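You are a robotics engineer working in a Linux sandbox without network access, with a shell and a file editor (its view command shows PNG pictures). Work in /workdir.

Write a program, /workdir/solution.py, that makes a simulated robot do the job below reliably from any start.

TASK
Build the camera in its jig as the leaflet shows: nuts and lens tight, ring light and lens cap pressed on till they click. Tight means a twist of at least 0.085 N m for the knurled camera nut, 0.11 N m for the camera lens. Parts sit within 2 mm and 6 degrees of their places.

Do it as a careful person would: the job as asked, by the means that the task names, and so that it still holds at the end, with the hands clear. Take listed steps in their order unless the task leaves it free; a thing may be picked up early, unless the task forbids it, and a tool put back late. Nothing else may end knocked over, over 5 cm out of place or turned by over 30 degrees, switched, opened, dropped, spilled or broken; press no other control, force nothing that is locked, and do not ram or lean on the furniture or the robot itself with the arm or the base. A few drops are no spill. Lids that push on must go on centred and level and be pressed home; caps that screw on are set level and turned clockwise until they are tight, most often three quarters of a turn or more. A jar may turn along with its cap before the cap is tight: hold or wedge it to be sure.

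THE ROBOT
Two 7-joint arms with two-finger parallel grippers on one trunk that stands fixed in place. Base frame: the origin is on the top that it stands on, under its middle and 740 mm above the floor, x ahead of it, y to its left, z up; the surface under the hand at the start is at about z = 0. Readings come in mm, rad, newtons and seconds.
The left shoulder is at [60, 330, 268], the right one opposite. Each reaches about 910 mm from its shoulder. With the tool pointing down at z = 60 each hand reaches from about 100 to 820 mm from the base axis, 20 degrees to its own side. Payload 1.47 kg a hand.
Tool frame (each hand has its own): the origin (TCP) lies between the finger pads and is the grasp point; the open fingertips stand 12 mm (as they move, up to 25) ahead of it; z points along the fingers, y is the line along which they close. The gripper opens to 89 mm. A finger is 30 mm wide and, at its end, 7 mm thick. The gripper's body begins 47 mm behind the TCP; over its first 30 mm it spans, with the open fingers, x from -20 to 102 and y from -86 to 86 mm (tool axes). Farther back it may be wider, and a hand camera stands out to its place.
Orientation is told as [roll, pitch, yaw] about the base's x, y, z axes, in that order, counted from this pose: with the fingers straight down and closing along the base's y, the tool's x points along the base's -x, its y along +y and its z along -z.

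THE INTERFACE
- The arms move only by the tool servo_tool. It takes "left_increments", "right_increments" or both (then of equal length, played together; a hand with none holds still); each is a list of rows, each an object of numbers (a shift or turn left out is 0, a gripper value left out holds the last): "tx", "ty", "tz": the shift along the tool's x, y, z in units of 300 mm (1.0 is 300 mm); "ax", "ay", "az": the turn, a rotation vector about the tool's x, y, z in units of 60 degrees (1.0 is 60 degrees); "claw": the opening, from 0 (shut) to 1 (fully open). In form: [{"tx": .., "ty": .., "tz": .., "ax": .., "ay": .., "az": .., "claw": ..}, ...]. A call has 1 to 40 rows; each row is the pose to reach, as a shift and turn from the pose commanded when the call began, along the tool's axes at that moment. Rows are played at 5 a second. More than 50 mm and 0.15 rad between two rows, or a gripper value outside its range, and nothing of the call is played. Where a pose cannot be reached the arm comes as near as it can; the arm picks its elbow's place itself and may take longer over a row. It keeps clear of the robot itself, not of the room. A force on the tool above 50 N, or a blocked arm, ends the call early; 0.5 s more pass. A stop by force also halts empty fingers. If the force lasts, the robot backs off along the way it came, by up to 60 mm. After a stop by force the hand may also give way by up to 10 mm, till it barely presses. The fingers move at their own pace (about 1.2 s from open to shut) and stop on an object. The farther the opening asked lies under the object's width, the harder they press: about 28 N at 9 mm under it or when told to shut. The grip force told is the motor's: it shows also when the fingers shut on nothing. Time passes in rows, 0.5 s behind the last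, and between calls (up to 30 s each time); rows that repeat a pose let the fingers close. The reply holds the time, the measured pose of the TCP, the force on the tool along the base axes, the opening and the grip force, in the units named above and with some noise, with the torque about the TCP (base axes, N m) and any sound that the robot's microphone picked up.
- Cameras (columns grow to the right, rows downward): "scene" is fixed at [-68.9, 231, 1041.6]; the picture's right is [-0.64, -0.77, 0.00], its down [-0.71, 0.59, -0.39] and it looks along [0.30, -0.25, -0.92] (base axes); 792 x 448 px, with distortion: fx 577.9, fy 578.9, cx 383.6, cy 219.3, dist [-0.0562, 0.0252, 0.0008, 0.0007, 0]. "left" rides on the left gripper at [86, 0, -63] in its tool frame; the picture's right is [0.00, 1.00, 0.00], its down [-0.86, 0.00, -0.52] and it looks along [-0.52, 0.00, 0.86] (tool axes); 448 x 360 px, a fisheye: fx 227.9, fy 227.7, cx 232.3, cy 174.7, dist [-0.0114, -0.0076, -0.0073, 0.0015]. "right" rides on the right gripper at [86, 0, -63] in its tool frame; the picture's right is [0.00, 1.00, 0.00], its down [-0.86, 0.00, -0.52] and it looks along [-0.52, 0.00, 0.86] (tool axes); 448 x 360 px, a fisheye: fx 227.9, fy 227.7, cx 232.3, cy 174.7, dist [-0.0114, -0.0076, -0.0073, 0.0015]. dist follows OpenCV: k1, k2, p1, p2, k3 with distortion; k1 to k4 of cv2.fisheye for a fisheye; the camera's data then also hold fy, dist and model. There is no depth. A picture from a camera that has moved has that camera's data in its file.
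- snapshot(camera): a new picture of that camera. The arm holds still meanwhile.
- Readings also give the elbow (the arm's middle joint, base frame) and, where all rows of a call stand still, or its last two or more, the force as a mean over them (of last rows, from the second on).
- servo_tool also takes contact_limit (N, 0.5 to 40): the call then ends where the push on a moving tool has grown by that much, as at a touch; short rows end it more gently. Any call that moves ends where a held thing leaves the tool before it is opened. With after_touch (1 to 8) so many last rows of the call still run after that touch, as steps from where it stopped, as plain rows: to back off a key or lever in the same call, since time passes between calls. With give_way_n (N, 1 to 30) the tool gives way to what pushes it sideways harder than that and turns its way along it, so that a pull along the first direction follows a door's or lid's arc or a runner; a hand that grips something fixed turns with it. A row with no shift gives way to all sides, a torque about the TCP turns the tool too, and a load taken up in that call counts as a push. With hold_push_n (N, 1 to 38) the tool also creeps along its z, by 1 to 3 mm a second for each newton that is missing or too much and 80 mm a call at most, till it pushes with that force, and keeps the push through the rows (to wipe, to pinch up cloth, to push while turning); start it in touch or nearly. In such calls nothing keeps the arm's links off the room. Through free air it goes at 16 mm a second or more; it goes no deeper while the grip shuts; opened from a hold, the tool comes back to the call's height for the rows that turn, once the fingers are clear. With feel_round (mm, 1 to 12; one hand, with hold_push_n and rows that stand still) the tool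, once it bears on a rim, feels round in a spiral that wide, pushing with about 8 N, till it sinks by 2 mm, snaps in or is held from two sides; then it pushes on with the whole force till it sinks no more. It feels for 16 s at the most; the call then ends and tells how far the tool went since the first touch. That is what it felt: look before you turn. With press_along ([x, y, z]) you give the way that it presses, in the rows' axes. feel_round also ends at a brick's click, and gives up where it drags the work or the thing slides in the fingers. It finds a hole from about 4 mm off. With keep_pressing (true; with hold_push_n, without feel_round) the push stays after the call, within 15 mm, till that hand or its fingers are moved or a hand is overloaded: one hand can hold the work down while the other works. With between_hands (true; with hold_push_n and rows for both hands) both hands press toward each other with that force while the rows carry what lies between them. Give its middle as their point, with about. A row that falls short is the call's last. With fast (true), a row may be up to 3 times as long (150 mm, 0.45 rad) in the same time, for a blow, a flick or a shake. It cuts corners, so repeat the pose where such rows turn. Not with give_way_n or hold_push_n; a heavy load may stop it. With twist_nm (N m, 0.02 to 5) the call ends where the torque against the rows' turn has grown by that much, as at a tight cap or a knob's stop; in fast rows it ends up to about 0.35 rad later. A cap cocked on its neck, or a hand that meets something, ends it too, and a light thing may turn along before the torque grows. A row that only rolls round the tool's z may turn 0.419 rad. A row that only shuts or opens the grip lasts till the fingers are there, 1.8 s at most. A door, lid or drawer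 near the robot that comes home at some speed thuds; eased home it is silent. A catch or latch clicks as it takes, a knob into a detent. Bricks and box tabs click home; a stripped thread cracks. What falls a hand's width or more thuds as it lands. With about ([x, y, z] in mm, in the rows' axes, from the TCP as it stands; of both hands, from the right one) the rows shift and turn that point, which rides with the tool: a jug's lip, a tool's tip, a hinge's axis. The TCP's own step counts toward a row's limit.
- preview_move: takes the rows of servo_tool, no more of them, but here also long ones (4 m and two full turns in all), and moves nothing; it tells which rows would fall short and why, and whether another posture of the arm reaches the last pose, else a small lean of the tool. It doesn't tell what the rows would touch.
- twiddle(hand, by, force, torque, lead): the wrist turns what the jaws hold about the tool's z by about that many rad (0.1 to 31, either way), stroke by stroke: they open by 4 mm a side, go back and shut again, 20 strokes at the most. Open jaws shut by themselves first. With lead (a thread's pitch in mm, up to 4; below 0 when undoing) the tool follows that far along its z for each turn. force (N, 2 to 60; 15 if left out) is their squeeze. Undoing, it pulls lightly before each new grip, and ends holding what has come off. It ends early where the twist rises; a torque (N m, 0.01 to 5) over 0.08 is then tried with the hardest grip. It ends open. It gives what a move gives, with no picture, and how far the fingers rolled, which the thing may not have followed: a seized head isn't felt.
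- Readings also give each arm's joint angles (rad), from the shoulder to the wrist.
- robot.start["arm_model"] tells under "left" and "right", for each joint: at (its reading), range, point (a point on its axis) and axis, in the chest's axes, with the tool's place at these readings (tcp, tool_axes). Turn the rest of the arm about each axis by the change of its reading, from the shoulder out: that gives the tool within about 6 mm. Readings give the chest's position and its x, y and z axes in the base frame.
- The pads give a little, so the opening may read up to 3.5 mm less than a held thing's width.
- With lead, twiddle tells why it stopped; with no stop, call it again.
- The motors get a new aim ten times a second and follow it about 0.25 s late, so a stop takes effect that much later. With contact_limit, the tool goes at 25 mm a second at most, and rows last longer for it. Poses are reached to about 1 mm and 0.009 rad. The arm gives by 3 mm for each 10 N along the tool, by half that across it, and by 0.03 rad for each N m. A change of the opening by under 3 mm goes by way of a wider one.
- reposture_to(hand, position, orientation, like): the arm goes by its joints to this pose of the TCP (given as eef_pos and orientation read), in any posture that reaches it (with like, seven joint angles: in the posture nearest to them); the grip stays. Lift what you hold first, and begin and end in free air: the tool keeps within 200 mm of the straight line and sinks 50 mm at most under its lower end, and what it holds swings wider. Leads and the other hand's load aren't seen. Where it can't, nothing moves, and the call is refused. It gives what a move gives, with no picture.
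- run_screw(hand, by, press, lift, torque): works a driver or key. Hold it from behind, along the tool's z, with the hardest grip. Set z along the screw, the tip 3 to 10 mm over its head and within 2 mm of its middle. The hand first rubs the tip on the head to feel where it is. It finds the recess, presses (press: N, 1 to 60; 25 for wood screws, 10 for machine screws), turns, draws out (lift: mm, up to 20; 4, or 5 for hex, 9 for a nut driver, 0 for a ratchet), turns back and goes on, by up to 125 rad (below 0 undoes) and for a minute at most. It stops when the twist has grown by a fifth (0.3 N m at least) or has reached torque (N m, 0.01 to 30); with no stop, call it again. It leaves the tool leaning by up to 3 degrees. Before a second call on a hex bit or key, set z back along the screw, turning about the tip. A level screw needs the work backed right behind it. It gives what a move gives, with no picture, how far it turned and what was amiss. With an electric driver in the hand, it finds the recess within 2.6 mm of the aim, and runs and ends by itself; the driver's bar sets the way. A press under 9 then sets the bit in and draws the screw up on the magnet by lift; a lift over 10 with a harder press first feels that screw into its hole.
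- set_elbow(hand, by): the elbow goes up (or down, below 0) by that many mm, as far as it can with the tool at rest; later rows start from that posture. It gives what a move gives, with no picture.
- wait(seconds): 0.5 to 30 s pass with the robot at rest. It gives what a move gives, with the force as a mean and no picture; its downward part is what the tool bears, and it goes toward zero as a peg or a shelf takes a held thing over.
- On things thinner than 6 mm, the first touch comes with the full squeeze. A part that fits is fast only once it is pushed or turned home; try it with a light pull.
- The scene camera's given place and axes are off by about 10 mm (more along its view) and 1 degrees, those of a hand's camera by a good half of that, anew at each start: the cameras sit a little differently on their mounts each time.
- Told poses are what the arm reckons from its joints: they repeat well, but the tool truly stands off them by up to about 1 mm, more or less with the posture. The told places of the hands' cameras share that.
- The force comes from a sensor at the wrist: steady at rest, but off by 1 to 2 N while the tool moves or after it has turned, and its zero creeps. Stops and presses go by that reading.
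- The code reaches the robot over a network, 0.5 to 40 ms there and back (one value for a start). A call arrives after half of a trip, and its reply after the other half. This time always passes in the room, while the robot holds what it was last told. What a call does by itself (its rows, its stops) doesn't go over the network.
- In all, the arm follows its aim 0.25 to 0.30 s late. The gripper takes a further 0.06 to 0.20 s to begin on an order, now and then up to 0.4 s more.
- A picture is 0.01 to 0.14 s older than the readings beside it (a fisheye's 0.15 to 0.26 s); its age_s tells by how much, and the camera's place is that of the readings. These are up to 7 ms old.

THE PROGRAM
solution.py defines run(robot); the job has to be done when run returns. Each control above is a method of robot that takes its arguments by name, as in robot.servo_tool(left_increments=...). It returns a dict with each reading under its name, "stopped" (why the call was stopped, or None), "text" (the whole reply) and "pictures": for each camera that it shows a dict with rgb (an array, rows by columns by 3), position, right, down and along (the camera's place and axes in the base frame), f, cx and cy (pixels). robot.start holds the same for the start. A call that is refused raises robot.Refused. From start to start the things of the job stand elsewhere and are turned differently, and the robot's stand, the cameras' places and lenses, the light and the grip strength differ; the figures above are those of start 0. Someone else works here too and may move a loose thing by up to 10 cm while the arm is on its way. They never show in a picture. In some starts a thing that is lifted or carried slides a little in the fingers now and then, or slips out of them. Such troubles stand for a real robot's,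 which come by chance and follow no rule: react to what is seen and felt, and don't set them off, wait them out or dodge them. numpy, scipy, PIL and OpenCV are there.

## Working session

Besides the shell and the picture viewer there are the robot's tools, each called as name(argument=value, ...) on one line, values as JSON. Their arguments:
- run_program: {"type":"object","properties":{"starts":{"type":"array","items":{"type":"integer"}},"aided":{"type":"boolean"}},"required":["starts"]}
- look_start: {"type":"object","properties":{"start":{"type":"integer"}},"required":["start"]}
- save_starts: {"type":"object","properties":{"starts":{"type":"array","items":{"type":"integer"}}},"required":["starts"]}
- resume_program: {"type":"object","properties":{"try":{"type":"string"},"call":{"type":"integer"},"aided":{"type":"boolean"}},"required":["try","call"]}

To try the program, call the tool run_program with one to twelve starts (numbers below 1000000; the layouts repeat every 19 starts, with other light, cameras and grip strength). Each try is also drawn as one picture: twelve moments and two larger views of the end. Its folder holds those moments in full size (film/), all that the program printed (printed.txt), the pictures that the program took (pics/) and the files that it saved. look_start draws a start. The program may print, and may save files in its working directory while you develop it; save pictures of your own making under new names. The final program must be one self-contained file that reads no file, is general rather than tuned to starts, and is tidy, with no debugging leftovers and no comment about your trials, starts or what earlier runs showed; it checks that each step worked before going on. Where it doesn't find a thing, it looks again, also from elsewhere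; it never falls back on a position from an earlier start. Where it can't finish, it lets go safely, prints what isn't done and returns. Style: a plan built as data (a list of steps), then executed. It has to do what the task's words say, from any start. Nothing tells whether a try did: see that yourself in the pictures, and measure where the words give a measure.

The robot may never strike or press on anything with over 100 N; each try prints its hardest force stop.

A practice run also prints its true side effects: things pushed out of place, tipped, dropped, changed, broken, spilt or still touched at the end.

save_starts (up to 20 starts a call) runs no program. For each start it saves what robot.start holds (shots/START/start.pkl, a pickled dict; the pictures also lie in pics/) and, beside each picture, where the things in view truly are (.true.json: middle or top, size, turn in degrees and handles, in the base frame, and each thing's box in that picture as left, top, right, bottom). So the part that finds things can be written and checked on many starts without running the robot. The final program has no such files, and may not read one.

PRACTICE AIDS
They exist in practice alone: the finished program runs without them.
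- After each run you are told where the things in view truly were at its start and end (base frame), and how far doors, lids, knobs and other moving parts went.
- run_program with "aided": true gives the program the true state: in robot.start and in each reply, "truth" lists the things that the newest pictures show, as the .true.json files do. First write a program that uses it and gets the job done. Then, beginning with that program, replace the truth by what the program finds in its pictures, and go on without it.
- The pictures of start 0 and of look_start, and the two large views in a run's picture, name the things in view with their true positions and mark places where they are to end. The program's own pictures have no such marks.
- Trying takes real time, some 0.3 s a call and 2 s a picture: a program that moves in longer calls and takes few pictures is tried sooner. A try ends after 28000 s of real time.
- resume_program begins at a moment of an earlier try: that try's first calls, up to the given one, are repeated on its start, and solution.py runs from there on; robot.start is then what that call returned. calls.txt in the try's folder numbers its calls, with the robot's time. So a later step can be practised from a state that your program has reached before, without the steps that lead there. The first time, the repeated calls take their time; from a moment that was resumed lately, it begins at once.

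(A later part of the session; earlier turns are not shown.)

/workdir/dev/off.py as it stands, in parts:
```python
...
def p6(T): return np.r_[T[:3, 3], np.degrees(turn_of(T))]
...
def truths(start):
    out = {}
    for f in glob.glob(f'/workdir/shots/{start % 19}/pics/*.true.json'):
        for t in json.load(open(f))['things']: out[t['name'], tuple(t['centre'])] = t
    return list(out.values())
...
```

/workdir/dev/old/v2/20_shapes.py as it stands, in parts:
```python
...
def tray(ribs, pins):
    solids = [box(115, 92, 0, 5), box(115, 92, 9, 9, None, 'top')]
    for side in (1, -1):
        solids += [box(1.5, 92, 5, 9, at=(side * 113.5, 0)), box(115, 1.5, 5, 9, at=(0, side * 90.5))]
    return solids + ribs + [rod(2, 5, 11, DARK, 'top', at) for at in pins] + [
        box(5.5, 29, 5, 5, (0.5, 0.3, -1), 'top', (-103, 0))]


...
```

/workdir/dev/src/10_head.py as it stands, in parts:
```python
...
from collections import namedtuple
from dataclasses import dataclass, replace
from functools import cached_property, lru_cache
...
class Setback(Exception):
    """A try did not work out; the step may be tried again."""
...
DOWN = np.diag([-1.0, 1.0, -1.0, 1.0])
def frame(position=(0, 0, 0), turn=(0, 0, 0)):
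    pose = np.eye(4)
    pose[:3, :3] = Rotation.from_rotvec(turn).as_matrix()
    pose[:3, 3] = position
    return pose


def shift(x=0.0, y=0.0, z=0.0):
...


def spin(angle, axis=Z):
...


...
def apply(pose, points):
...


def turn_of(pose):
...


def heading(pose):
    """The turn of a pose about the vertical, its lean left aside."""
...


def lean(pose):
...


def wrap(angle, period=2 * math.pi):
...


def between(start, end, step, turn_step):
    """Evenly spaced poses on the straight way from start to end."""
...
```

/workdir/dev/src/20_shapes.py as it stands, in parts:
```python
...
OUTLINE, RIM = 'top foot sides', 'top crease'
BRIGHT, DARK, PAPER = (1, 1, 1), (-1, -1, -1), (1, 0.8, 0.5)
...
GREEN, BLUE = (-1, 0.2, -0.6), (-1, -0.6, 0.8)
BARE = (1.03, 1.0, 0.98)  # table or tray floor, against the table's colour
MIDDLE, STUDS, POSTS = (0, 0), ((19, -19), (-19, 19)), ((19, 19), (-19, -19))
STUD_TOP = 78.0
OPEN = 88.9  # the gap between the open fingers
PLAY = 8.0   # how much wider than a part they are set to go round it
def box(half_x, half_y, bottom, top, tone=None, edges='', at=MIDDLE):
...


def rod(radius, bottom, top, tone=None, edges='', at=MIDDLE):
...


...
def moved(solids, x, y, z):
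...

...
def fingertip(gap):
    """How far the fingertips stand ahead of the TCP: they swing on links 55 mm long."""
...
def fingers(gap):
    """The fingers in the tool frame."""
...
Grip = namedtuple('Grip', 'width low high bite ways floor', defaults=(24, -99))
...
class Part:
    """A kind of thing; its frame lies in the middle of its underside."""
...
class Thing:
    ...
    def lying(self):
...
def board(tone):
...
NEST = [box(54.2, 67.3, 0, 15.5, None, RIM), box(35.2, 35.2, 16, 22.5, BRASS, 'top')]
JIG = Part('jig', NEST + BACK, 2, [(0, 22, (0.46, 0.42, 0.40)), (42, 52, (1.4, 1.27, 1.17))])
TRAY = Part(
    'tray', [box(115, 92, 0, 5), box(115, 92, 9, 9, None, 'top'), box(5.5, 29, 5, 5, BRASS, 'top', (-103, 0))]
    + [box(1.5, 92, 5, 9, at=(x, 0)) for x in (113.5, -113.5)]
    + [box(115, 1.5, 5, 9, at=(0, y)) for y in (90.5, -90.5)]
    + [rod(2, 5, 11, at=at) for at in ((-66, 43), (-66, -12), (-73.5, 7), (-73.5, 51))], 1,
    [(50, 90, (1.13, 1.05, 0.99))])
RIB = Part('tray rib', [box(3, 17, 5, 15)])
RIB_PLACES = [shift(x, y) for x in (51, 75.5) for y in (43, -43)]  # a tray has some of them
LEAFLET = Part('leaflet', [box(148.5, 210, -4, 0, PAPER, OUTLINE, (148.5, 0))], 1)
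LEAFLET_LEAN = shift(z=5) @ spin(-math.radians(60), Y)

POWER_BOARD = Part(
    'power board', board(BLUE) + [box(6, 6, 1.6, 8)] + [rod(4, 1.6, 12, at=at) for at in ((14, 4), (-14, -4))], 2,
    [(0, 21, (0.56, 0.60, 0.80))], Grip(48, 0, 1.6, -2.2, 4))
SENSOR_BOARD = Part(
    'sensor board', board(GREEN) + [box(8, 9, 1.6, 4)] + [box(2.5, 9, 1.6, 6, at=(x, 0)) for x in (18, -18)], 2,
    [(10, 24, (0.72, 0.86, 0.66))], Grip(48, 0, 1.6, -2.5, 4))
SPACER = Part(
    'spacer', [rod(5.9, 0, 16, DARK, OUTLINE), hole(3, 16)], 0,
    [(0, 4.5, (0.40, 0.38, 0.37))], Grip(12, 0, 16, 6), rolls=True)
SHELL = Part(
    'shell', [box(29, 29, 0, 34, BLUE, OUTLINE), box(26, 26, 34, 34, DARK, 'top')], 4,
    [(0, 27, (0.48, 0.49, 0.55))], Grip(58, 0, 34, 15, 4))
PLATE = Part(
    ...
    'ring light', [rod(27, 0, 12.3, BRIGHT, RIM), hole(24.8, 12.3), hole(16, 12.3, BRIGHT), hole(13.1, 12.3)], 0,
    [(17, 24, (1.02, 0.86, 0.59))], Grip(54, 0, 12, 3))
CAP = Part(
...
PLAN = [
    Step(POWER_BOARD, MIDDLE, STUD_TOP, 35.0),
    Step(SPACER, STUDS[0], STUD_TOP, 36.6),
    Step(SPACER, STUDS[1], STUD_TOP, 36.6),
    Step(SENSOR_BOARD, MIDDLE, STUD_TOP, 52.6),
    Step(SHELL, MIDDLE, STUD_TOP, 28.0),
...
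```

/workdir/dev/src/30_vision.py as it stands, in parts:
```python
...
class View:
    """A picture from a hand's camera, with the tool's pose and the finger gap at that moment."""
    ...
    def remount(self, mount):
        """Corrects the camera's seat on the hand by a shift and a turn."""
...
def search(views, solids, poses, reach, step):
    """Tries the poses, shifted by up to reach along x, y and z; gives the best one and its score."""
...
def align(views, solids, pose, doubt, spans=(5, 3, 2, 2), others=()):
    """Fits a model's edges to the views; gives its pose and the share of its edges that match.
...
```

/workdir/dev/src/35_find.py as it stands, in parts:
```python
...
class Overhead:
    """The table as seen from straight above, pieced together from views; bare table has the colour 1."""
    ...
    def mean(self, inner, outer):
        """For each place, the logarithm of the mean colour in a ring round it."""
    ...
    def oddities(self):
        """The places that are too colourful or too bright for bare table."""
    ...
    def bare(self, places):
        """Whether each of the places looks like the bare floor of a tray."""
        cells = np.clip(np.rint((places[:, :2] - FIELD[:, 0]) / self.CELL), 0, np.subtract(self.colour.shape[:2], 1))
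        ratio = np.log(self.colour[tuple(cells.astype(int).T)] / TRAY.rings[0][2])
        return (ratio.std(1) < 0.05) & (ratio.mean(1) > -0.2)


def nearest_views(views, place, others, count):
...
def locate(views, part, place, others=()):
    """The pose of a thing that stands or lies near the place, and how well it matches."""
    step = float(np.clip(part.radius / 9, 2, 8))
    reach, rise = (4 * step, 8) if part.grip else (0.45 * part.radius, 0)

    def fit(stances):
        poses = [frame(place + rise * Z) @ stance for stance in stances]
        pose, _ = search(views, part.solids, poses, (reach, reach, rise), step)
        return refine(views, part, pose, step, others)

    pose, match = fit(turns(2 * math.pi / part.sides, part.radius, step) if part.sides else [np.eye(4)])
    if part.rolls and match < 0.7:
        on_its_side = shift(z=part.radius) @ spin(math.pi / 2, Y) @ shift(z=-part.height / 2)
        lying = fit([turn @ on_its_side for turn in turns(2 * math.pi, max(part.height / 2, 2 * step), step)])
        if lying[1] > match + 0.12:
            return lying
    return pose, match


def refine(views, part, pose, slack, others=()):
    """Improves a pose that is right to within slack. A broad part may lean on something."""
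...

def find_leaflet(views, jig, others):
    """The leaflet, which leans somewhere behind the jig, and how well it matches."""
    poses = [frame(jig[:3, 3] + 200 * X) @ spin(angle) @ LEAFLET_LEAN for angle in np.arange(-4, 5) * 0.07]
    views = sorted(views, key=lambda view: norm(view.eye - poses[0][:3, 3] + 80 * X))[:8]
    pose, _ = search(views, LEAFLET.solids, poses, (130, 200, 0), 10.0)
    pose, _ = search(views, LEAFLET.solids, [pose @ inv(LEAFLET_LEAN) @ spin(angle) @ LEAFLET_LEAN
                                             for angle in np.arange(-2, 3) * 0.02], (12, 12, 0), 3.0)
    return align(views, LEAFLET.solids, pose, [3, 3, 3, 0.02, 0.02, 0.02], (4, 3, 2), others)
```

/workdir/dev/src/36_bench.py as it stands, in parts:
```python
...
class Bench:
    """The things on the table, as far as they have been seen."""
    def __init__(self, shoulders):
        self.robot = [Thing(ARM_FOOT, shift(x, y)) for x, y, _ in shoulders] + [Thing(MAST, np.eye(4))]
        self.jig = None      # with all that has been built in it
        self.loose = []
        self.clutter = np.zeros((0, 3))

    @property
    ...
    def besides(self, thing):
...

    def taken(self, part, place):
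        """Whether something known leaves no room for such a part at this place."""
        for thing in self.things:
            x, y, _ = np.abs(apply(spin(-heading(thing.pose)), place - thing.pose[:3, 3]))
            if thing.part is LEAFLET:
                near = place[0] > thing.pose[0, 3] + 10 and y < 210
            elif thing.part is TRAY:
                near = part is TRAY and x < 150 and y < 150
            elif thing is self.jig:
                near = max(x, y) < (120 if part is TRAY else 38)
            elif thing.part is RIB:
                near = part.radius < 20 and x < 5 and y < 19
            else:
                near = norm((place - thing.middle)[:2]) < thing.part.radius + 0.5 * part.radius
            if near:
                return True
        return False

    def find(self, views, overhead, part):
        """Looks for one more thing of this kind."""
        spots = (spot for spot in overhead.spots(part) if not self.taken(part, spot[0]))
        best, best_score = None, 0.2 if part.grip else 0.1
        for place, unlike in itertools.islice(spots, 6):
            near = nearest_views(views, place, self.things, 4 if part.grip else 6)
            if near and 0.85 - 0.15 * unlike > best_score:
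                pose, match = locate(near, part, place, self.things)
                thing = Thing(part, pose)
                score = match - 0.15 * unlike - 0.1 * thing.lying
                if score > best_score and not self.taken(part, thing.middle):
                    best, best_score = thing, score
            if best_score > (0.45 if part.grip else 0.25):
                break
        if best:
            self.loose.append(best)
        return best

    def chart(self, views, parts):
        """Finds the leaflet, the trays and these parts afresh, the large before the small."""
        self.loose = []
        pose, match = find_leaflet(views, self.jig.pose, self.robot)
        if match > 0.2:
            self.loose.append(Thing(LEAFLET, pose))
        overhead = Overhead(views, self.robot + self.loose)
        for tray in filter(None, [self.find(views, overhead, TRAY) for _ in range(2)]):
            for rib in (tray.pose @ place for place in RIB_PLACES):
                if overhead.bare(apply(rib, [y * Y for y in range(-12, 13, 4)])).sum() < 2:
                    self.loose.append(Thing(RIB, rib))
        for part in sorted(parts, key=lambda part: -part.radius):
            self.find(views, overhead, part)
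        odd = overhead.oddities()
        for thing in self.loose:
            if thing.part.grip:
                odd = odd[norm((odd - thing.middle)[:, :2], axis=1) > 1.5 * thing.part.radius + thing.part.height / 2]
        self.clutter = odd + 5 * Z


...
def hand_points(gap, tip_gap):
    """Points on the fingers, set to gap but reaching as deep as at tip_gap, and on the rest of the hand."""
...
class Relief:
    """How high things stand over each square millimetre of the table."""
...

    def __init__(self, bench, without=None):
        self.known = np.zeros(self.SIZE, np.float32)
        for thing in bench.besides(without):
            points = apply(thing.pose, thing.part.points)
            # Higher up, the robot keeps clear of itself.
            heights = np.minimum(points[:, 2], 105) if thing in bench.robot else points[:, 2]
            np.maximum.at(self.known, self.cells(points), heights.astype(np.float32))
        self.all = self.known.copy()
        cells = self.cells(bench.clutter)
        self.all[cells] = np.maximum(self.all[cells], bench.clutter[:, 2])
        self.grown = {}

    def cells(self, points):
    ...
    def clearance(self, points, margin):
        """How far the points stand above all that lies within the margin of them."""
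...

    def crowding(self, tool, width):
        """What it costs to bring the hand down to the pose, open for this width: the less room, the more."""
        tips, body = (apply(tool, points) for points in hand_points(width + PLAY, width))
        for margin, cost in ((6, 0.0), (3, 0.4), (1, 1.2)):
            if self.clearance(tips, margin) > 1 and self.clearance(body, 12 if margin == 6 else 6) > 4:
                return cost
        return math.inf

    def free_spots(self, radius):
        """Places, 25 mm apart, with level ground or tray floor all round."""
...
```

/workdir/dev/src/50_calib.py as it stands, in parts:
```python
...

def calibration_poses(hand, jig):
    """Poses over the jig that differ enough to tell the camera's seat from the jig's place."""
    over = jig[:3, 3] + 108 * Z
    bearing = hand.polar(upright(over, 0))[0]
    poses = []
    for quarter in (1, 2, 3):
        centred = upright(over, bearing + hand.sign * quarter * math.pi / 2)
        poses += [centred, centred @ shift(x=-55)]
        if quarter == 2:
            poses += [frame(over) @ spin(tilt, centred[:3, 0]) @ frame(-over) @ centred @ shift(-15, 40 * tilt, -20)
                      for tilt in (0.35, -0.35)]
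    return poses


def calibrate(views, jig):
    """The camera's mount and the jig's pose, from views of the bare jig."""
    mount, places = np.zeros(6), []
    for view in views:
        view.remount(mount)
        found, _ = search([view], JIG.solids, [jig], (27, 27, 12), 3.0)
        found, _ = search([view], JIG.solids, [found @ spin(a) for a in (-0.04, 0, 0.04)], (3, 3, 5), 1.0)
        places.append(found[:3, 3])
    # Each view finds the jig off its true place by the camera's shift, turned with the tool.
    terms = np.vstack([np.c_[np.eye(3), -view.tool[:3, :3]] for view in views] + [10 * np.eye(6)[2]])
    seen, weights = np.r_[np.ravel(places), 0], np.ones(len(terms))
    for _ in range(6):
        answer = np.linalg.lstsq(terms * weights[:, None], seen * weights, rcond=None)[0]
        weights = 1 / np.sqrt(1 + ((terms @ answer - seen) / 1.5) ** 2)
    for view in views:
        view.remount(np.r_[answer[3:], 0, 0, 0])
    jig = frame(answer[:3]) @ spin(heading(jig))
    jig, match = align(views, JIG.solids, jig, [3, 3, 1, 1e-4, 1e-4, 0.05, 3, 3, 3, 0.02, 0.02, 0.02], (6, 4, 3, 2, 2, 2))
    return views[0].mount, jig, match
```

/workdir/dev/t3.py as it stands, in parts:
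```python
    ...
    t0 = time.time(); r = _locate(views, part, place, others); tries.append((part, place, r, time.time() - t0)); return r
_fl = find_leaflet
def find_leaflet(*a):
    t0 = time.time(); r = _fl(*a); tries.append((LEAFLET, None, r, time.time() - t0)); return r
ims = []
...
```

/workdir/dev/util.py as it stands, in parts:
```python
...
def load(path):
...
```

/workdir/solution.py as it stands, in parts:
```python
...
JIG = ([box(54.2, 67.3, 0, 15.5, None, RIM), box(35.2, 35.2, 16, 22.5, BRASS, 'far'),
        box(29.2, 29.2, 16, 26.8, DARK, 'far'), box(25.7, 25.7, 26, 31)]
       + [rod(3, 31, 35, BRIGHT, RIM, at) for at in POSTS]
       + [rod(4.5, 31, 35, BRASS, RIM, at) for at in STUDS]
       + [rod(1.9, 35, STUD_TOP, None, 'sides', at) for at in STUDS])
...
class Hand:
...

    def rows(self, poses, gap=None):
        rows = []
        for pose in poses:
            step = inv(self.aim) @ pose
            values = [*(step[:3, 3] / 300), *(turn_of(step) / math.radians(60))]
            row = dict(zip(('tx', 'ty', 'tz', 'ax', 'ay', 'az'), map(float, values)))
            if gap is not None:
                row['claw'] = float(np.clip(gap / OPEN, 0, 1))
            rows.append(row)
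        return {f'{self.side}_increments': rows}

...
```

```bash
cd /workdir/dev; python3 - <<'EOF'
s = open('src/20_shapes.py').read()
a = s.index("POWER_BOARD = Part("); b = s.index("SPACER = Part(")
s = s[:a] + '''POWER_BOARD = Part(
    'power board', board(BLUE) + [box(6, 6, 1.6, 7)]
    + [rod(4, 1.6, 11.3, PAPER, RIM, at) for at in ((15, 4), (-15, -4))], 2,
    [(0, 21, (0.56, 0.60, 0.80))], Grip(48, 0, 1.6, -2.2, 4))
SENSOR_BOARD = Part(
    'sensor board', board(GREEN) + [box(8, 9, 1.6, 4.4, PAPER, RIM)]
    + [box(2.5, 9, 1.6, 6.1, BRIGHT, 'top', (x, 0)) for x in (18.3, -18.3)], 2,
    [(10, 24, (0.72, 0.86, 0.66))], Grip(48, 0, 1.6, -2.5, 4))
''' + s[b:]
s = s.replace("""(-73.5, 51))], 1,
    [(50, 90, (1.13, 1.05, 0.99))])""", """(-73.5, 51))], 1)""")
s = s.replace("BARE = (1.03, 1.0, 0.98)  # table or tray floor, against the table's colour\n", "BARE, TRAY_GREY = (1.03, 1.0, 0.98), (1.13, 1.05, 0.99)  # colours against that of the table\n")
open('src/20_shapes.py', 'w').write(s)

s = open('src/35_find.py').read()
s = s.replace("TRAY.rings[0][2]", "TRAY_GREY")
s = s.replace("if part.rolls and match < 0.7:", "if part.rolls and match < 0.6:").replace("if lying[1] > match + 0.12:", "if lying[1] > match + 0.15:")
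s = s.replace("reach, rise = (4 * step, 8) if part.grip else (0.45 * part.radius, 0)", "reach, rise = 4 * step, 8 if part.grip else 0")
a = s.index("def find_leaflet")
s = s[:a] + '''def sweep(views, part, stance, place, reach, others):
    """The pose of a large thing that faces the robot somewhere about the place, and how well it matches."""
    views = sorted(views, key=lambda view: norm(view.eye - place))[:6]
    yaw = 0.0
    for step, swings in ((8.0, np.arange(-6, 7) * 0.07), (2.0, np.arange(-2, 3) * 0.02)):
        poses = [frame(place) @ spin(yaw + swing) @ stance for swing in swings]
        pose, _ = search(views, part.solids, poses, (*reach, 0), step)
        place, yaw, reach = (pose @ inv(stance))[:3, 3], heading(pose), (step, step)
    return align(views, part.solids, pose, [2, 2, 1e-3, 1e-4, 1e-4, 0.02], (3, 2, 2), others)


'''
open('src/35_find.py', 'w').write(s)

s = open('src/36_bench.py').read()
s = s.replace("""        self.clutter = np.zeros((0, 3))
""", """        self.clutter = np.zeros((0, 3))  # points on what is of no known kind
        self.duds = []       # places where a part was thought to be, but was not
""", 1)
a = s.index("    def taken("); b = s.index("        odd = overhead.oddities()")
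s = s[:a] + '''    def taken(self, part, place):
        """Whether something known leaves no room for such a part at this place."""
        for thing in self.things:
            x, y, _ = np.abs(apply(spin(-heading(thing.pose)), place - thing.pose[:3, 3]))
            if thing.part is LEAFLET:
                near = place[0] > thing.pose[0, 3] + 10 and y < 210
            elif thing is self.jig:
                near = max(x, y) < 38
            elif thing.part is RIB:
                near = part.radius < 20 and x < 5 and y < 19
            else:
                near = thing.part is not TRAY and norm((place - thing.middle)[:2]) < thing.part.radius + part.radius / 2
            if near:
                return True
        return False

    def find(self, views, overhead, part):
        """Looks for one more part of this kind. Tray labels and duds are the last places to be believed."""
        decoys = self.duds + [apply(tray.pose, (-103, y, 0)) for tray in self.loose if tray.part is TRAY
                              for y in range(-24, 25, 8)]
        spots = [(unlike + 1.5 * any(norm((place - decoy)[:2]) < 10 for decoy in decoys), place)
                 for place, unlike in overhead.spots(part)[:40] if not self.taken(part, place)]
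        best, best_score = None, 0.2
        for unlike, place in sorted(spots, key=lambda spot: spot[0])[:6]:
            near = nearest_views(views, place, self.things, 4)
            if near and best_score < min(0.5, 0.85 - 0.15 * unlike):
                pose, match = locate(near, part, place, self.things)
                thing = Thing(part, pose)
                score = match - 0.15 * unlike - 0.1 * thing.lying
                if score > best_score and not self.taken(part, thing.middle):
                    best, best_score = thing, score
        if best:
            self.loose.append(best)

    def chart(self, views, parts):
        """Finds the leaflet behind the jig, the trays beside it and these parts afresh, the large before the small."""
        self.loose = []
        for part, stance, offset, reach in ((LEAFLET, LEAFLET_LEAN, 190 * X, (110, 170)),
                                            (TRAY, np.eye(4), 220 * Y, (100, 80)),
                                            (TRAY, np.eye(4), -220 * Y, (100, 80))):
            pose, match = sweep(views, part, stance, self.jig.pose[:3, 3] + offset, reach, self.things)
            if match > 0.25:
                self.loose.append(Thing(part, pose))
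        overhead = Overhead(views, self.robot + [thing for thing in self.loose if thing.part is LEAFLET])
        for rib in [tray.pose @ place for tray in self.loose if tray.part is TRAY for place in RIB_PLACES]:
            if overhead.bare(apply(rib, [y * Y for y in range(-12, 13, 4)])).sum() < 2:
                self.loose.append(Thing(RIB, rib))
        for part in sorted(parts, key=lambda part: -part.radius):
            self.find(views, overhead, part)
''' + s[b:]
open('src/36_bench.py', 'w').write(s)
s = open('t3.py').read()
s = s.replace("""_fl = find_leaflet
def find_leaflet(*a):
    t0 = time.time(); r = _fl(*a); tries.append((LEAFLET, None, r, time.time() - t0)); return r""", """_fl = sweep
def sweep(*a):
    t0 = time.time(); r = _fl(*a); tries.append((a[1], None, r, time.time() - t0)); return r""")
open('t3.py', 'w').write(s)
EOF
python3 t3.py 022_start1 022_start3 022_start13 022_start14
```

```text
== 022_start1 29.1
leaflet          *0.94/0.0(d2.6 s0 z6.8 t60 h1 3s)
tray             *0.61/0.0(d1.0 s0 z-0.0 t0 h-2 2s) *0.58/0.0(d1.1 s0 z-0.0 t0 h-0 2s)
shell            *0.86/0.5(d1.0 s12 z5.5 t0 1s)
power board      *0.91/0.4(d0.9 s3 z14.3 t0 2s)
sensor board     *0.72/0.5(d0.8 s4 z14.6 t0 2s)
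ring light       0.21/0.6(d257.6 s15 z-1.0 t0 1s) *0.82/0.7(d0.6 s1 z4.4 t0 1s)
lens cap         *0.83/0.5(d0.4 s0 z4.2 t0 1s)
lens             *0.70/0.8(d0.4 s2 z3.4 t0 1s)
infrared filter  *0.75/0.5(d0.5 s3 z-0.8 t0 0s)
nut              *0.82/0.4(d0.4 s1 z-0.5 t0 0s) *0.81/0.5(d0.5 s0 z0.0 t0 0s)
front plate      *0.84/0.4(d0.7 s2 z8.6 t0 2s)
spacer           *0.73/0.4(d0.3 s0 z1.0 t0 0s) *0.73/0.8(d0.2 s5 z0.1 t0 0s)
== 022_start3 33.6
leaflet          *0.74/0.0(d1.1 s0 z4.9 t60 h-0 2s)
tray             *0.55/0.0(d1.1 s0 z-0.0 t0 h0 2s) *0.70/0.0(d1.2 s0 z-0.0 t0 h-0 1s)
shell            *0.68/0.7(d1.3 s9 z1.7 t0 1s)
power board      *0.76/0.3(d0.8 s4 z13.9 t0 2s)
sensor board     *0.66/0.4(d0.4 s5 z13.0 t0 2s)
ring light       *0.75/0.4(d0.7 s1 z-1.0 t0 1s)
lens cap         *0.85/0.2(d1.6 s3 z-4.7 t0 1s)
lens             *0.62/1.3(d1.4 s6 z-1.3 t0 1s) 0.27/2.2(d603.5 s3 z-2.1 t0 3s) 0.17/2.2(d100.4 s9 z-2.9 t0 3s)
infrared filter  *0.66/0.5(d0.8 s1 z4.1 t0 0s)
nut              *0.64/0.8(d0.9 s4 z-1.8 t0 0s) *0.67/1.3(d2.1 s4 z-5.4 t0 0s) 0.42/1.7(d287.0 s4 z-4.2 t0 1s) 0.10/2.0(d857.4 s6 z-0.7 t0 1s) 0.54/2.0(d265.0 s4 z4.7 t92 1s) 0.48/0.9(d208.6 s1 z-3.7 t0 1s)
front plate      *0.63/0.7(d3.4 s5 z3.0 t6 1s)
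spacer           *0.70/0.5(d1.2 s2 z0.6 t0 0s) *0.88/0.5(d1.3 s0 z-0.2 t0 0s)
== 022_start13 29.9
leaflet          *0.64/0.0(d-1.0 s0 z4.9 t60 h-0 1s)
tray             *0.67/0.0(d0.5 s0 z-0.0 t0 h3 1s) *0.60/0.0(d0.4 s0 z-0.0 t0 h0 2s)
shell            0.14/0.9(d547.0 s19 z1.3 t0 1s) 0.27/1.2(d165.5 s7 z-1.8 t0 1s) 0.16/1.3(d260.8 s11 z-4.5 t22 1s) *0.85/1.7(d0.6 s16 z0.7 t0 1s)
power board      *0.79/0.3(d0.4 s5 z14.6 t0 1s)
sensor board     *0.71/0.4(d0.8 s1 z15.6 t0 2s)
ring light       *0.87/0.5(d0.6 s0 z-1.4 t0 1s)
lens cap         *0.82/0.3(d0.7 s3 z-3.2 t0 1s)
lens             *0.67/0.9(d1.1 s4 z-1.6 t0 1s)
infrared filter  *0.62/0.6(d0.5 s1 z2.0 t0 0s)
nut              *0.78/0.5(d1.0 s1 z-1.8 t0 0s) *0.96/0.6(d0.6 s1 z2.7 t0 0s)
front plate      *0.83/0.3(d0.5 s1 z-1.5 t0 1s)
spacer           *0.62/0.8(d0.4 s1 z1.7 t0 0s) 0.40/0.8(d376.0 s1 z-5.1 t0 1s) 0.37/0.9(d385.6 s1 z-4.0 t0 1s) *0.70/1.1(d0.3 s6 z6.0 t89 1s) 0.70/1.1(d0.3 s4 z6.0 t89 1s) 0.42/1.3(d414.7 s1 z-5.1 t0 1s) 0.46/1.3(d398.1 s1 z-4.1 t0 1s)
== 022_start14 21.8
leaflet          *0.68/0.0(d7.0 s0 z4.9 t60 h-3 2s)
tray             *0.56/0.0(d411.1 s0 z-0.0 t0 h-0 2s) *0.48/0.0(d0.9 s0 z-0.0 t0 h0 2s)
shell            *0.77/0.7(d0.8 s1 z0.3 t0 1s)
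power board      *0.75/0.4(d1.0 s4 z10.9 t0 1s)
sensor board     *0.67/0.5(d0.8 s1 z10.1 t0 2s)
ring light       *0.64/0.3(d1.1 s1 z-1.9 t0 1s)
lens cap         *0.72/0.2(d0.5 s2 z-2.3 t0 1s)
lens             *0.66/0.6(d1.8 s2 z3.3 t0 1s)
infrared filter  *0.77/0.5(d0.9 s1 z-0.6 t0 0s)
nut              *0.76/0.5(d0.5 s1 z-1.5 t0 0s) *0.76/0.7(d0.9 s1 z3.7 t0 0s)
front plate      *0.71/0.5(d0.7 s1 z-0.8 t0 1s)
spacer           *0.80/0.5(d1.4 s1 z-1.5 t0 0s) *0.63/0.6(d0.7 s1 z-1.0 t0 0s)
```

View /workdir/pics/a.png

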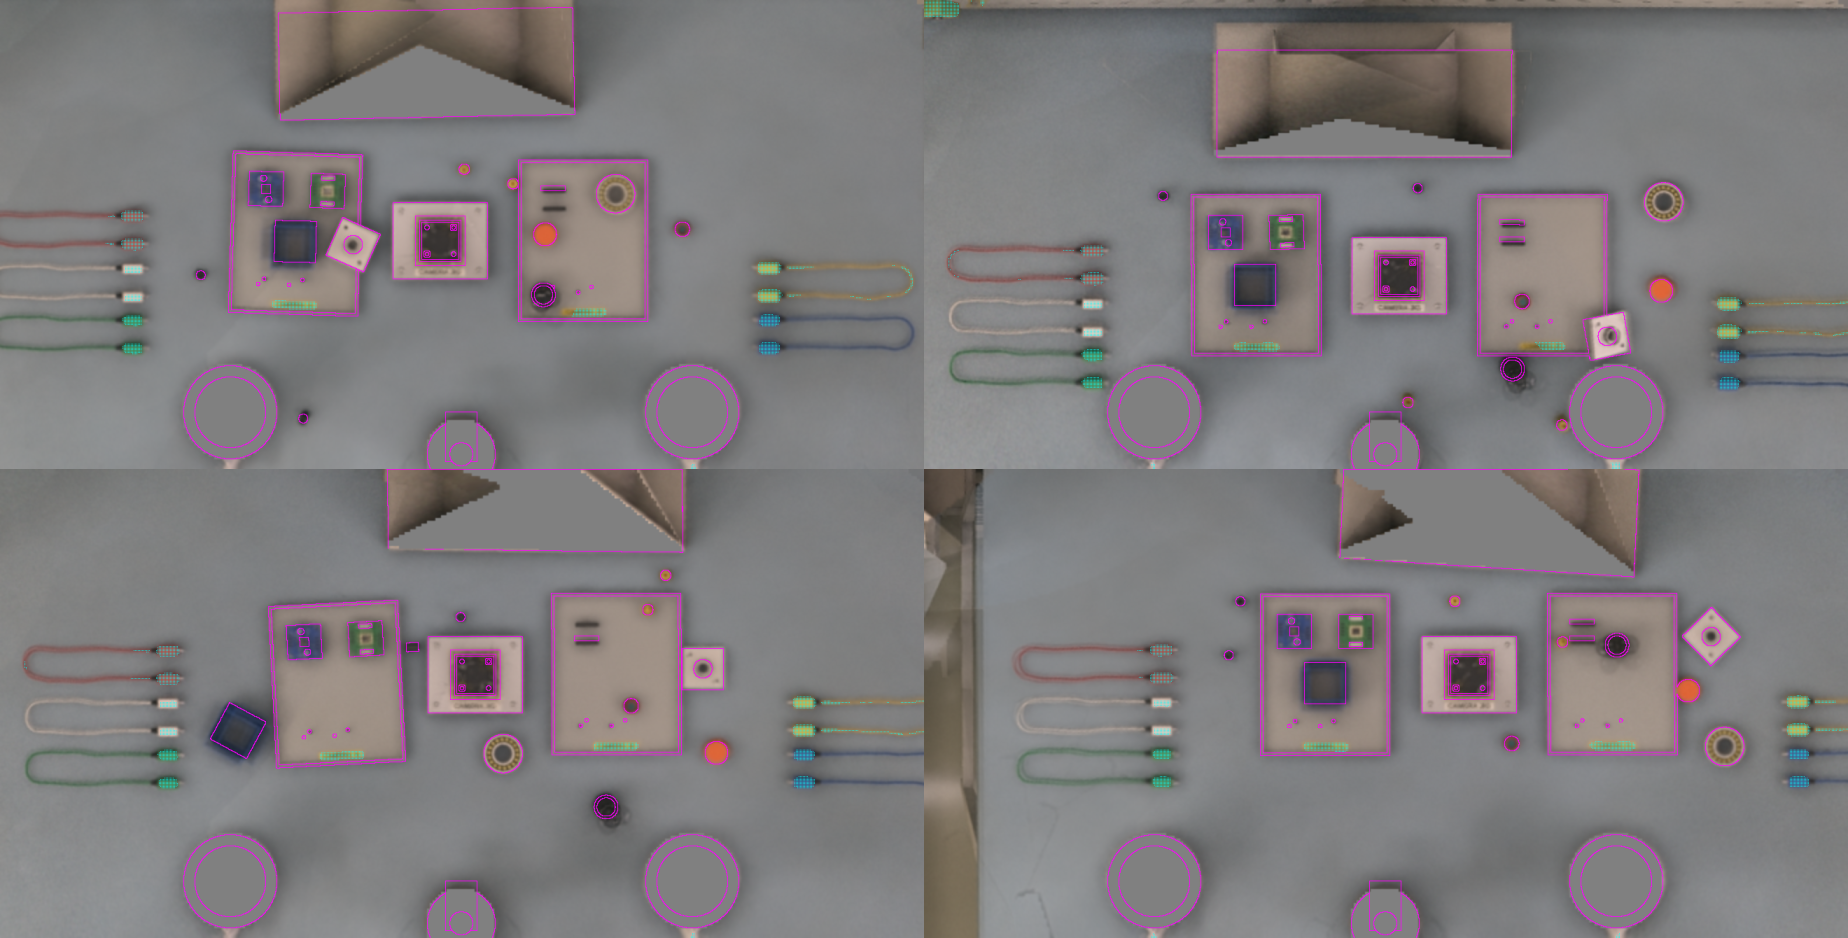

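```bash
cd /workdir/dev; python3 - <<'EOF'
import pickle
for k in range(19):
    s = pickle.load(open(f'/workdir/shots/{k}/start.pkl','rb'))
    if k % 3 == 0: print(k, s['left_eef_pos'], s['left_joint angles'], s['right_eef_pos'], s['right_orientation'], s['right_joint angles'][6], s['chest position'])
EOF
cat > t9.py <<'EOF'
exec(open('/workdir/dev/off.py').read())
for s in (1,3,13,14):
    V = views(f'022_start{s}', 'survey'); T = truths(s); B = Bench([(60, 330, 268), (60, -330, 268)])
    O = Overhead(V, B.robot)
    for name, rings in (('camera shell', ((0,18),(24,32),(27,36),(0,32))), ('camera back', ((0,22),(42,52),(88,94))), ('camera lens', ((0,13),(0,16))), ('ring light', ((0,11),(17,24)))):
        t = [t for t in T if t['name']==name][0]; c = tuple(np.rint((np.array(t['centre'][:2]) - FIELD[:,0])/2).astype(int))
        print(s, name, *[np.exp(O.mean(*r)[c]) for r in rings])
    print([ (p[:2].tolist(), round(float(u),1)) for p, u in O.spots(JIG)[:3]])
EOF
python3 t9.py
```

```text
0 [356.4, 295.2, 349.7] [1.389, -0.993, -0.703, 2.183, -0.586, 1.78, -2.325] [385.4, -70.0, 357.3] [0.0, -0.002, -0.002] -2.47 [0.1, -0.0, 268.1]
3 [361.2, 150.8, 333.3] [1.073, -0.483, -0.415, 2.154, -0.19, 1.44, -2.414] [343.5, -188.4, 355.8] [0.0, 0.0, 0.0] -2.41 [-0.0, -0.1, 268.0]
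6 [438.6, 148.0, 267.7] [1.48, -0.328, -0.92, 2.119, -0.274, 1.239, -2.461] [362.9, -145.6, 313.3] [-0.002, 0.0, 0.003] -2.405 [0.1, -0.1, 268.1]
9 [369.3, 130.5, 315.5] [1.068, -0.415, -0.403, 2.159, -0.162, 1.372, -2.414] [413.6, -206.8, 291.0] [0.0, 0.0, 0.001] -2.417 [0.1, -0.0, 268.2]
12 [431.5, 166.1, 271.9] [0.686, -0.244, -0.244, 2.161, -0.063, 1.218, -2.672] [432.5, -164.0, 288.6] [0.0, -0.003, 0.003] -2.419 [0.1, -0.1, 268.0]
15 [385.0, 70.6, 292.0] [0.81, -0.213, -0.122, 2.08, -0.028, 1.274, -2.443] [429.6, -437.7, 276.7] [0.0, 0.002, 0.002] 2.62 [-0.1, 0.1, 268.1]
18 [425.2, 181.9, 310.7] [1.196, -0.384, -0.677, 2.091, -0.243, 1.363, -2.536] [428.4, -176.9, 256.9] [0.003, -0.002, 0.0] -2.436 [0.0, -0.0, 268.1]
1 camera shell [0.56 0.55 0.58] [0.41 0.46 0.58] [0.45 0.49 0.59] [0.48 0.5  0.58]
1 camera back [0.46 0.43 0.4 ] [1.35 1.21 1.12] [0.91 0.92 0.94]
1 camera lens [0.41 0.39 0.37] [0.42 0.39 0.37]
1 ring light [0.7  0.64 0.58] [1.09 0.93 0.67]
[([308.0, 30.0], 0.3), ([224.0, -118.0], 0.8), ([294.0, 250.0], 1.4)]
3 camera shell [0.52 0.52 0.54] [0.41 0.45 0.56] [0.45 0.48 0.59] [0.46 0.48 0.55]
3 camera back [0.44 0.41 0.39] [1.28 1.15 1.08] [0.92 0.94 0.97]
3 camera lens [0.29 0.29 0.27] [0.3  0.3  0.28]
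3 ring light [0.55 0.54 0.53] [0.97 0.81 0.54]
[([256.0, -22.0], 0.5), ([122.0, -184.0], 1.1), ([230.0, 196.0], 1.4)]
13 camera shell [0.45 0.48 0.54] [0.31 0.39 0.56] [0.34 0.42 0.57] [0.37 0.43 0.55]
13 camera back [0.47 0.43 0.41] [1.34 1.19 1.11] [0.87 0.88 0.9 ]
13 camera lens [0.32 0.31 0.3 ] [0.32 0.32 0.3 ]
13 ring light [0.59 0.58 0.57] [1.01 0.86 0.6 ]
[([358.0, -24.0], 0.4), ([166.0, -210.0], 1.0), ([400.0, 218.0], 1.6)]
14 camera shell [0.59 0.56 0.55] [0.43 0.48 0.6 ] [0.47 0.51 0.63] [0.5  0.51 0.57]
14 camera back [0.47 0.43 0.4 ] [1.37 1.22 1.13] [0.93 0.95 0.97]
14 camera lens [0.37 0.34 0.32] [0.38 0.36 0.33]
14 ring light [0.59 0.56 0.53] [1.05 0.88 0.6 ]
[([358.0, -118.0], 0.3), ([396.0, -330.0], 0.7), ([338.0, 86.0], 1.3)]
```

```bash
cd /workdir/dev; python3 - <<'EOF'
s = open('src/20_shapes.py').read()
s = s.replace("[(0, 27, (0.48, 0.49, 0.55))]", "[(0, 18, (0.53, 0.53, 0.55)), (24, 33, (0.39, 0.45, 0.58))]")
s = s.replace("[(17, 24, (1.02, 0.86, 0.59))]", "[(0, 11, (0.61, 0.58, 0.55)), (17, 24, (1.02, 0.86, 0.59))]")
s = s.replace("(42, 52, (1.4, 1.27, 1.17))", "(42, 52, (1.34, 1.2, 1.11))")
s = s.replace("""    + [rod(2, 5, 11, at=at) for at in ((-66, 43), (-66, -12), (-73.5, 7), (-73.5, 51))], 1)""", """    + [rod(2, 5, 11, at=at) for at in TRAY_PINS], 1)""")
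s = s.replace("TRAY = Part(\n", "TRAY_PINS = [(-66, 43), (-66, -12), (-73.5, 7), (-73.5, 51)]\nTRAY_LABEL = [(-103, y) for y in range(-24, 25, 8)]\nTRAY = Part(\n")
open('src/20_shapes.py', 'w').write(s)
s = open('src/36_bench.py').read()
s = s.replace("""Tray labels and duds are the last places to be believed.""", """The marks in a tray and duds are believed last.""")
s = s.replace("""[apply(tray.pose, (-103, y, 0)) for tray in self.loose if tray.part is TRAY
                              for y in range(-24, 25, 8)]""", """[apply(tray.pose, (*at, 0)) for tray in self.loose if tray.part is TRAY
                              for at in TRAY_PINS + TRAY_LABEL]""")
s = s.replace("< 10 for decoy in decoys", "< 7 for decoy in decoys")
s = s.replace("""            if overhead.bare(apply(rib, [y * Y for y in range(-12, 13, 4)])).sum() < 2:
""", """            if sum(overhead.bare(apply(rib, [(x, y, 0) for x in (-3, -1, 1, 3)])).all() for y in range(-12, 13, 4)) < 2:
""")
s = s.replace('''    def crowding(self, tool, width):''', '''    def grounded(self, thing):
        """The thing's pose with its height put right by what it rests on."""
        points = apply(thing.pose, thing.part.outline * [0.9, 0.9, 1])
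        air = float((points[:, 2] - self.known[self.cells(points)]).min())
        return shift(z=-air) @ thing.pose if abs(air) < 6 else thing.pose

    def crowding(self, tool, width):''')
open('src/36_bench.py', 'w').write(s)
EOF
cat > src/40_hand.py <<'EOF'
# ---------------------------------------------------------------- the arms

PARKED = (0.9, 400.0, 340.0)  # where an idle hand waits: bearing to its own side, distance, height
PARKED_JOINTS = [-0.9, -0.2, 0.0, 1.8, 0.0, 1.5, 0.0]


class Link:
    """The robot, with the newest readings that it gave and the clicks that it has heard."""

    def __init__(self, robot):
        self.robot, self.readings, self.clicks = robot, robot.start, 0

    def call(self, control, **arguments):
        try:
            reply = getattr(self.robot, control)(**arguments)
        except self.robot.Refused as refusal:
            raise Setback(f'{control} was refused: {refusal}') from refusal
        if 'left_eef_pos' in reply:
            self.readings = reply
        self.clicks += bool(re.search(r'heard:.*(snap|click)', reply['text']))
        return reply


class Hand:
    def __init__(self, link, side):
        self.link, self.side = link, side
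        self.sign = 1 if side == 'left' else -1
        self.shoulder = np.array(link.readings['chest position']) + link.robot.start['arm_model'][side]['point'][0]
        self.aim = self.pose      # the pose last commanded, which rows count from
        self.mount = np.zeros(6)  # how its camera sits off the nominal place
        self.jig = None           # the jig's pose as this arm measures it
        self.load = None          # the thing that it holds, posed in the tool frame

    def reading(self, name):
        return np.array(self.link.readings[f'{self.side}_{name}'], float)

    @property
    def pose(self):
        pose = frame(self.reading('eef_pos'))
        pose[:3, :3] = Rotation.from_euler('xyz', self.reading('orientation')).as_matrix()
        return pose @ DOWN

    @property
    def gap(self):
        return float(self.reading('finger_gap'))

    def holds(self, part):
        return -4 < self.gap - part.grip.width < 2 and self.reading('grasp_force') > 5

    def look(self):
        picture = self.link.call('snapshot', camera=self.side)['pictures'][self.side]
        return View(picture, self.pose, self.gap, self.mount)

    def polar(self, pose):
        """A pose as the joints see it: bearing and distance from the shoulder, height, wrist winding, lean."""
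        level = pose @ DOWN
        yaw = heading(level)
        x, y, _ = pose[:3, 3] - self.shoulder
        bearing = math.atan2(y, x)
        return np.array([bearing, math.hypot(x, y), pose[2, 3], (yaw - bearing) % (2 * math.pi),
                         *turn_of(level @ spin(-yaw))[:2]])

    def from_polar(self, bearing, distance, height, winding=math.pi, tilt_x=0.0, tilt_y=0.0):
        place = self.shoulder[:2] + distance * np.array([math.cos(bearing), math.sin(bearing)])
        return frame((*place, height), (tilt_x, tilt_y, 0)) @ spin(bearing + winding) @ DOWN

    def over(self, place, gap):
        """The pose with the wrist unwound and the fingertips, set to this gap, at the place."""
        bearing, distance, height = self.polar(frame(place))[:3]
        return self.from_polar(bearing, distance, height + fingertip(gap))

    def strain(self, pose):
        """How awkward a pose is for the arm; infinite where it is plainly out of reach."""
        wrist = apply(pose, -247 * Z)
        near = min(norm((wrist - self.shoulder * [1, side, 1])[:2]) for side in (1, -1))
        far, winding = norm(wrist - self.shoulder), abs(self.polar(pose)[3] - math.pi)
        if near < 185 or far > 700 or norm(wrist[:2]) < 90 or winding > 2.6:
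            return math.inf
        cramp = max(0, 260 - near) / 60 + max(0, 180 - norm(wrist[:2])) / 60 + max(0, far - 450) / 400
        return lean(pose @ DOWN) + (winding / 2.4) ** 3 + cramp

    def arc(self, start, end):
        """Poses on a sweep round the shoulder that keeps the wrist within its range."""
        first, last = self.polar(start), self.polar(end)
        change = last - first
        length = norm(change[:3] * [max(first[1], last[1]), 1, 1])
        turn = abs(change[0] + change[3]) + norm(change[4:])
        count = max(1, math.ceil(max(length / 32, turn / 0.135)))
        return [self.from_polar(*(first + change * k / count)) for k in range(1, count + 1)]

    def headroom(self, pose, relief, load, room):
        """How far the pose has to be raised for the hand and its load to have this room under them."""
        points = np.vstack([*hand_points(load.part.grip.width, load.part.grip.width), apply(load.pose, load.part.outline)]
                           if load else [*hand_points(OPEN, 30), *hand_points(30, 30)])
        return room - relief.clearance(apply(pose, points), 12)

    def route(self, start, end, relief, load):
        """Up, round the shoulder and down again; on a long way high enough for a part in an unknown place."""
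        long = norm((end - start)[:2, 3]) > 70
        sweep = [start] + self.arc(start, end)
        level = max(pose[2, 3] + self.headroom(pose, relief, load, 25 if long else 8) for pose in sweep)
        if long:
            level = max(level, *(pose[2, 3] + self.headroom(pose, BARE_TABLE, load, 62) for pose in sweep))
        up, over = (shift(z=max(0, level - pose[2, 3])) @ pose for pose in (start, end))
        return between(start, up, 22, 0.13) + [up] + self.arc(up, over) + [over] + between(over, end, 22, 0.13)

    def rows(self, poses, gap=None):
        rows = []
        for pose in poses:
            step = inv(self.aim) @ pose
            values = [*(step[:3, 3] / 300), *(turn_of(step) / math.radians(60))]
            row = dict(zip(('tx', 'ty', 'tz', 'ax', 'ay', 'az'), map(float, values)))
            if gap is not None:
                row['claw'] = float(np.clip(gap / OPEN, 0, 1))
            rows.append(row)
        return {f'{self.side}_increments': rows}

    def reaches(self, *ways):
        """Whether the arm can go along these lists of poses, one after the other."""
        stride = math.ceil(sum(map(len, ways)) / (40 - len(ways)))
        poses = [pose for way in ways for pose in way[::-stride][::-1]]
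        try:
            return 'fall short' not in self.link.call('preview_move', **self.rows(poses))['text']
        except Setback:
            return False

    def play(self, poses, gap=None, **options):
        """Goes through the poses; gives why it was stopped, if it was."""
        for first in range(0, len(poses), 40):
            batch = poses[first:first + 40]
            reply = self.link.call('servo_tool', **self.rows(batch, gap), **options)
            short = 'out of reach' in reply['text']
            self.aim = self.pose if short or reply['stopped'] or 'hold_push_n' in options else batch[-1]
            if short:
                raise Setback(f'the {self.side} arm fell short')
            if reply['stopped']:
                return reply['stopped']
        return None

    def follow(self, poses, gap=None):
        """Goes through the poses in free air."""
        stopped = self.play([*poses, poses[-1]], gap)
        error = inv(self.aim) @ self.pose
        if norm(error[:3, 3]) > 2.5 or norm(turn_of(error)) > 0.02:
            self.aim = self.pose
        if stopped:
            raise Setback(f'the {self.side} arm was stopped: {stopped}')

    def move(self, pose, step=22.0):
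        self.follow(between(self.aim, pose, step, 0.13))

    def rise(self, height, step=15.0):
        self.move(shift(z=height) @ self.aim, step)

    def settle(self, pose, within=0.25):
        """Goes to the pose and nudges the tool till it reads so, the play in the joints notwithstanding."""
        self.move(pose, 8)
        for _ in range(6):
            move, turn = (pose - self.pose)[:3, 3], turn_of(pose @ inv(self.pose))
            if norm(move * [1, 1, 0.4]) < within and norm(turn) < 0.006:
                break
            aim = frame(turn=0.6 * turn) @ self.aim
            aim[:3, 3] = self.aim[:3, 3] + 0.7 * move
            self.move(aim)

    def lower(self, height, limit, step):
        """Goes straight down to this height, or till it is resisted twice at the same spot."""
        start, stops = self.aim, [math.inf]
        while len(stops) < 7:
            end = shift(z=height - start[2, 3]) @ start
            if not self.play([*between(self.aim, end, step, 0.1), end], contact_limit=limit):
                break
            stops.append(self.pose[2, 3])
            if stops[-1] > stops[-2] - 0.7 or stops[-1] < height + 2:
                break
            self.rise(1.5)

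    def push(self, force, **options):
        """Presses straight down with this force."""
        down = (self.aim[:3, :3].T @ -Z).tolist()
        self.play([self.aim] * 10, hold_push_n=force, press_along=down, **options)

    def set_gap(self, gap):
        self.play([self.aim] * 3, gap)

    def twiddle(self, angle, pitch, torque):
        """Screws on what lies between the fingers; gives how far they turned and whether the twist stopped them."""
        text = self.link.call('twiddle', hand=self.side, by=angle, force=18, torque=torque, lead=pitch)['text']
        self.aim = self.pose
        rolled = re.search(r'rolled: *(-?[\d.]+)', text)
        return float(rolled[1]) if rolled else 0.0, 'twist at the wrist rose' in text

    def park(self, relief):
        """Takes the empty hand to its own side, high up, with the elbow up and the wrist unwound."""
        pose = self.from_polar(self.sign * PARKED[0], *PARKED[1:])
        if relief and norm((pose - self.aim)[:3, 3]) > 5:
            self.follow(self.route(self.aim, pose, relief, None))
        if norm((pose - self.aim)[:3, 3]) > 5 or np.abs(self.reading('joint angles')[[2, 4, 6]]).max() > 0.3:
            self.rise(max(0, PARKED[2] - self.aim[2, 3]), 25)
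            self.link.call('reposture_to', hand=self.side, position=pose[:3, 3].tolist(),
                           orientation=[0.0, 0.0, heading(pose @ DOWN)], like=PARKED_JOINTS)
            self.aim = self.pose


EOF
cat > src/60_grasp.py <<'EOF'
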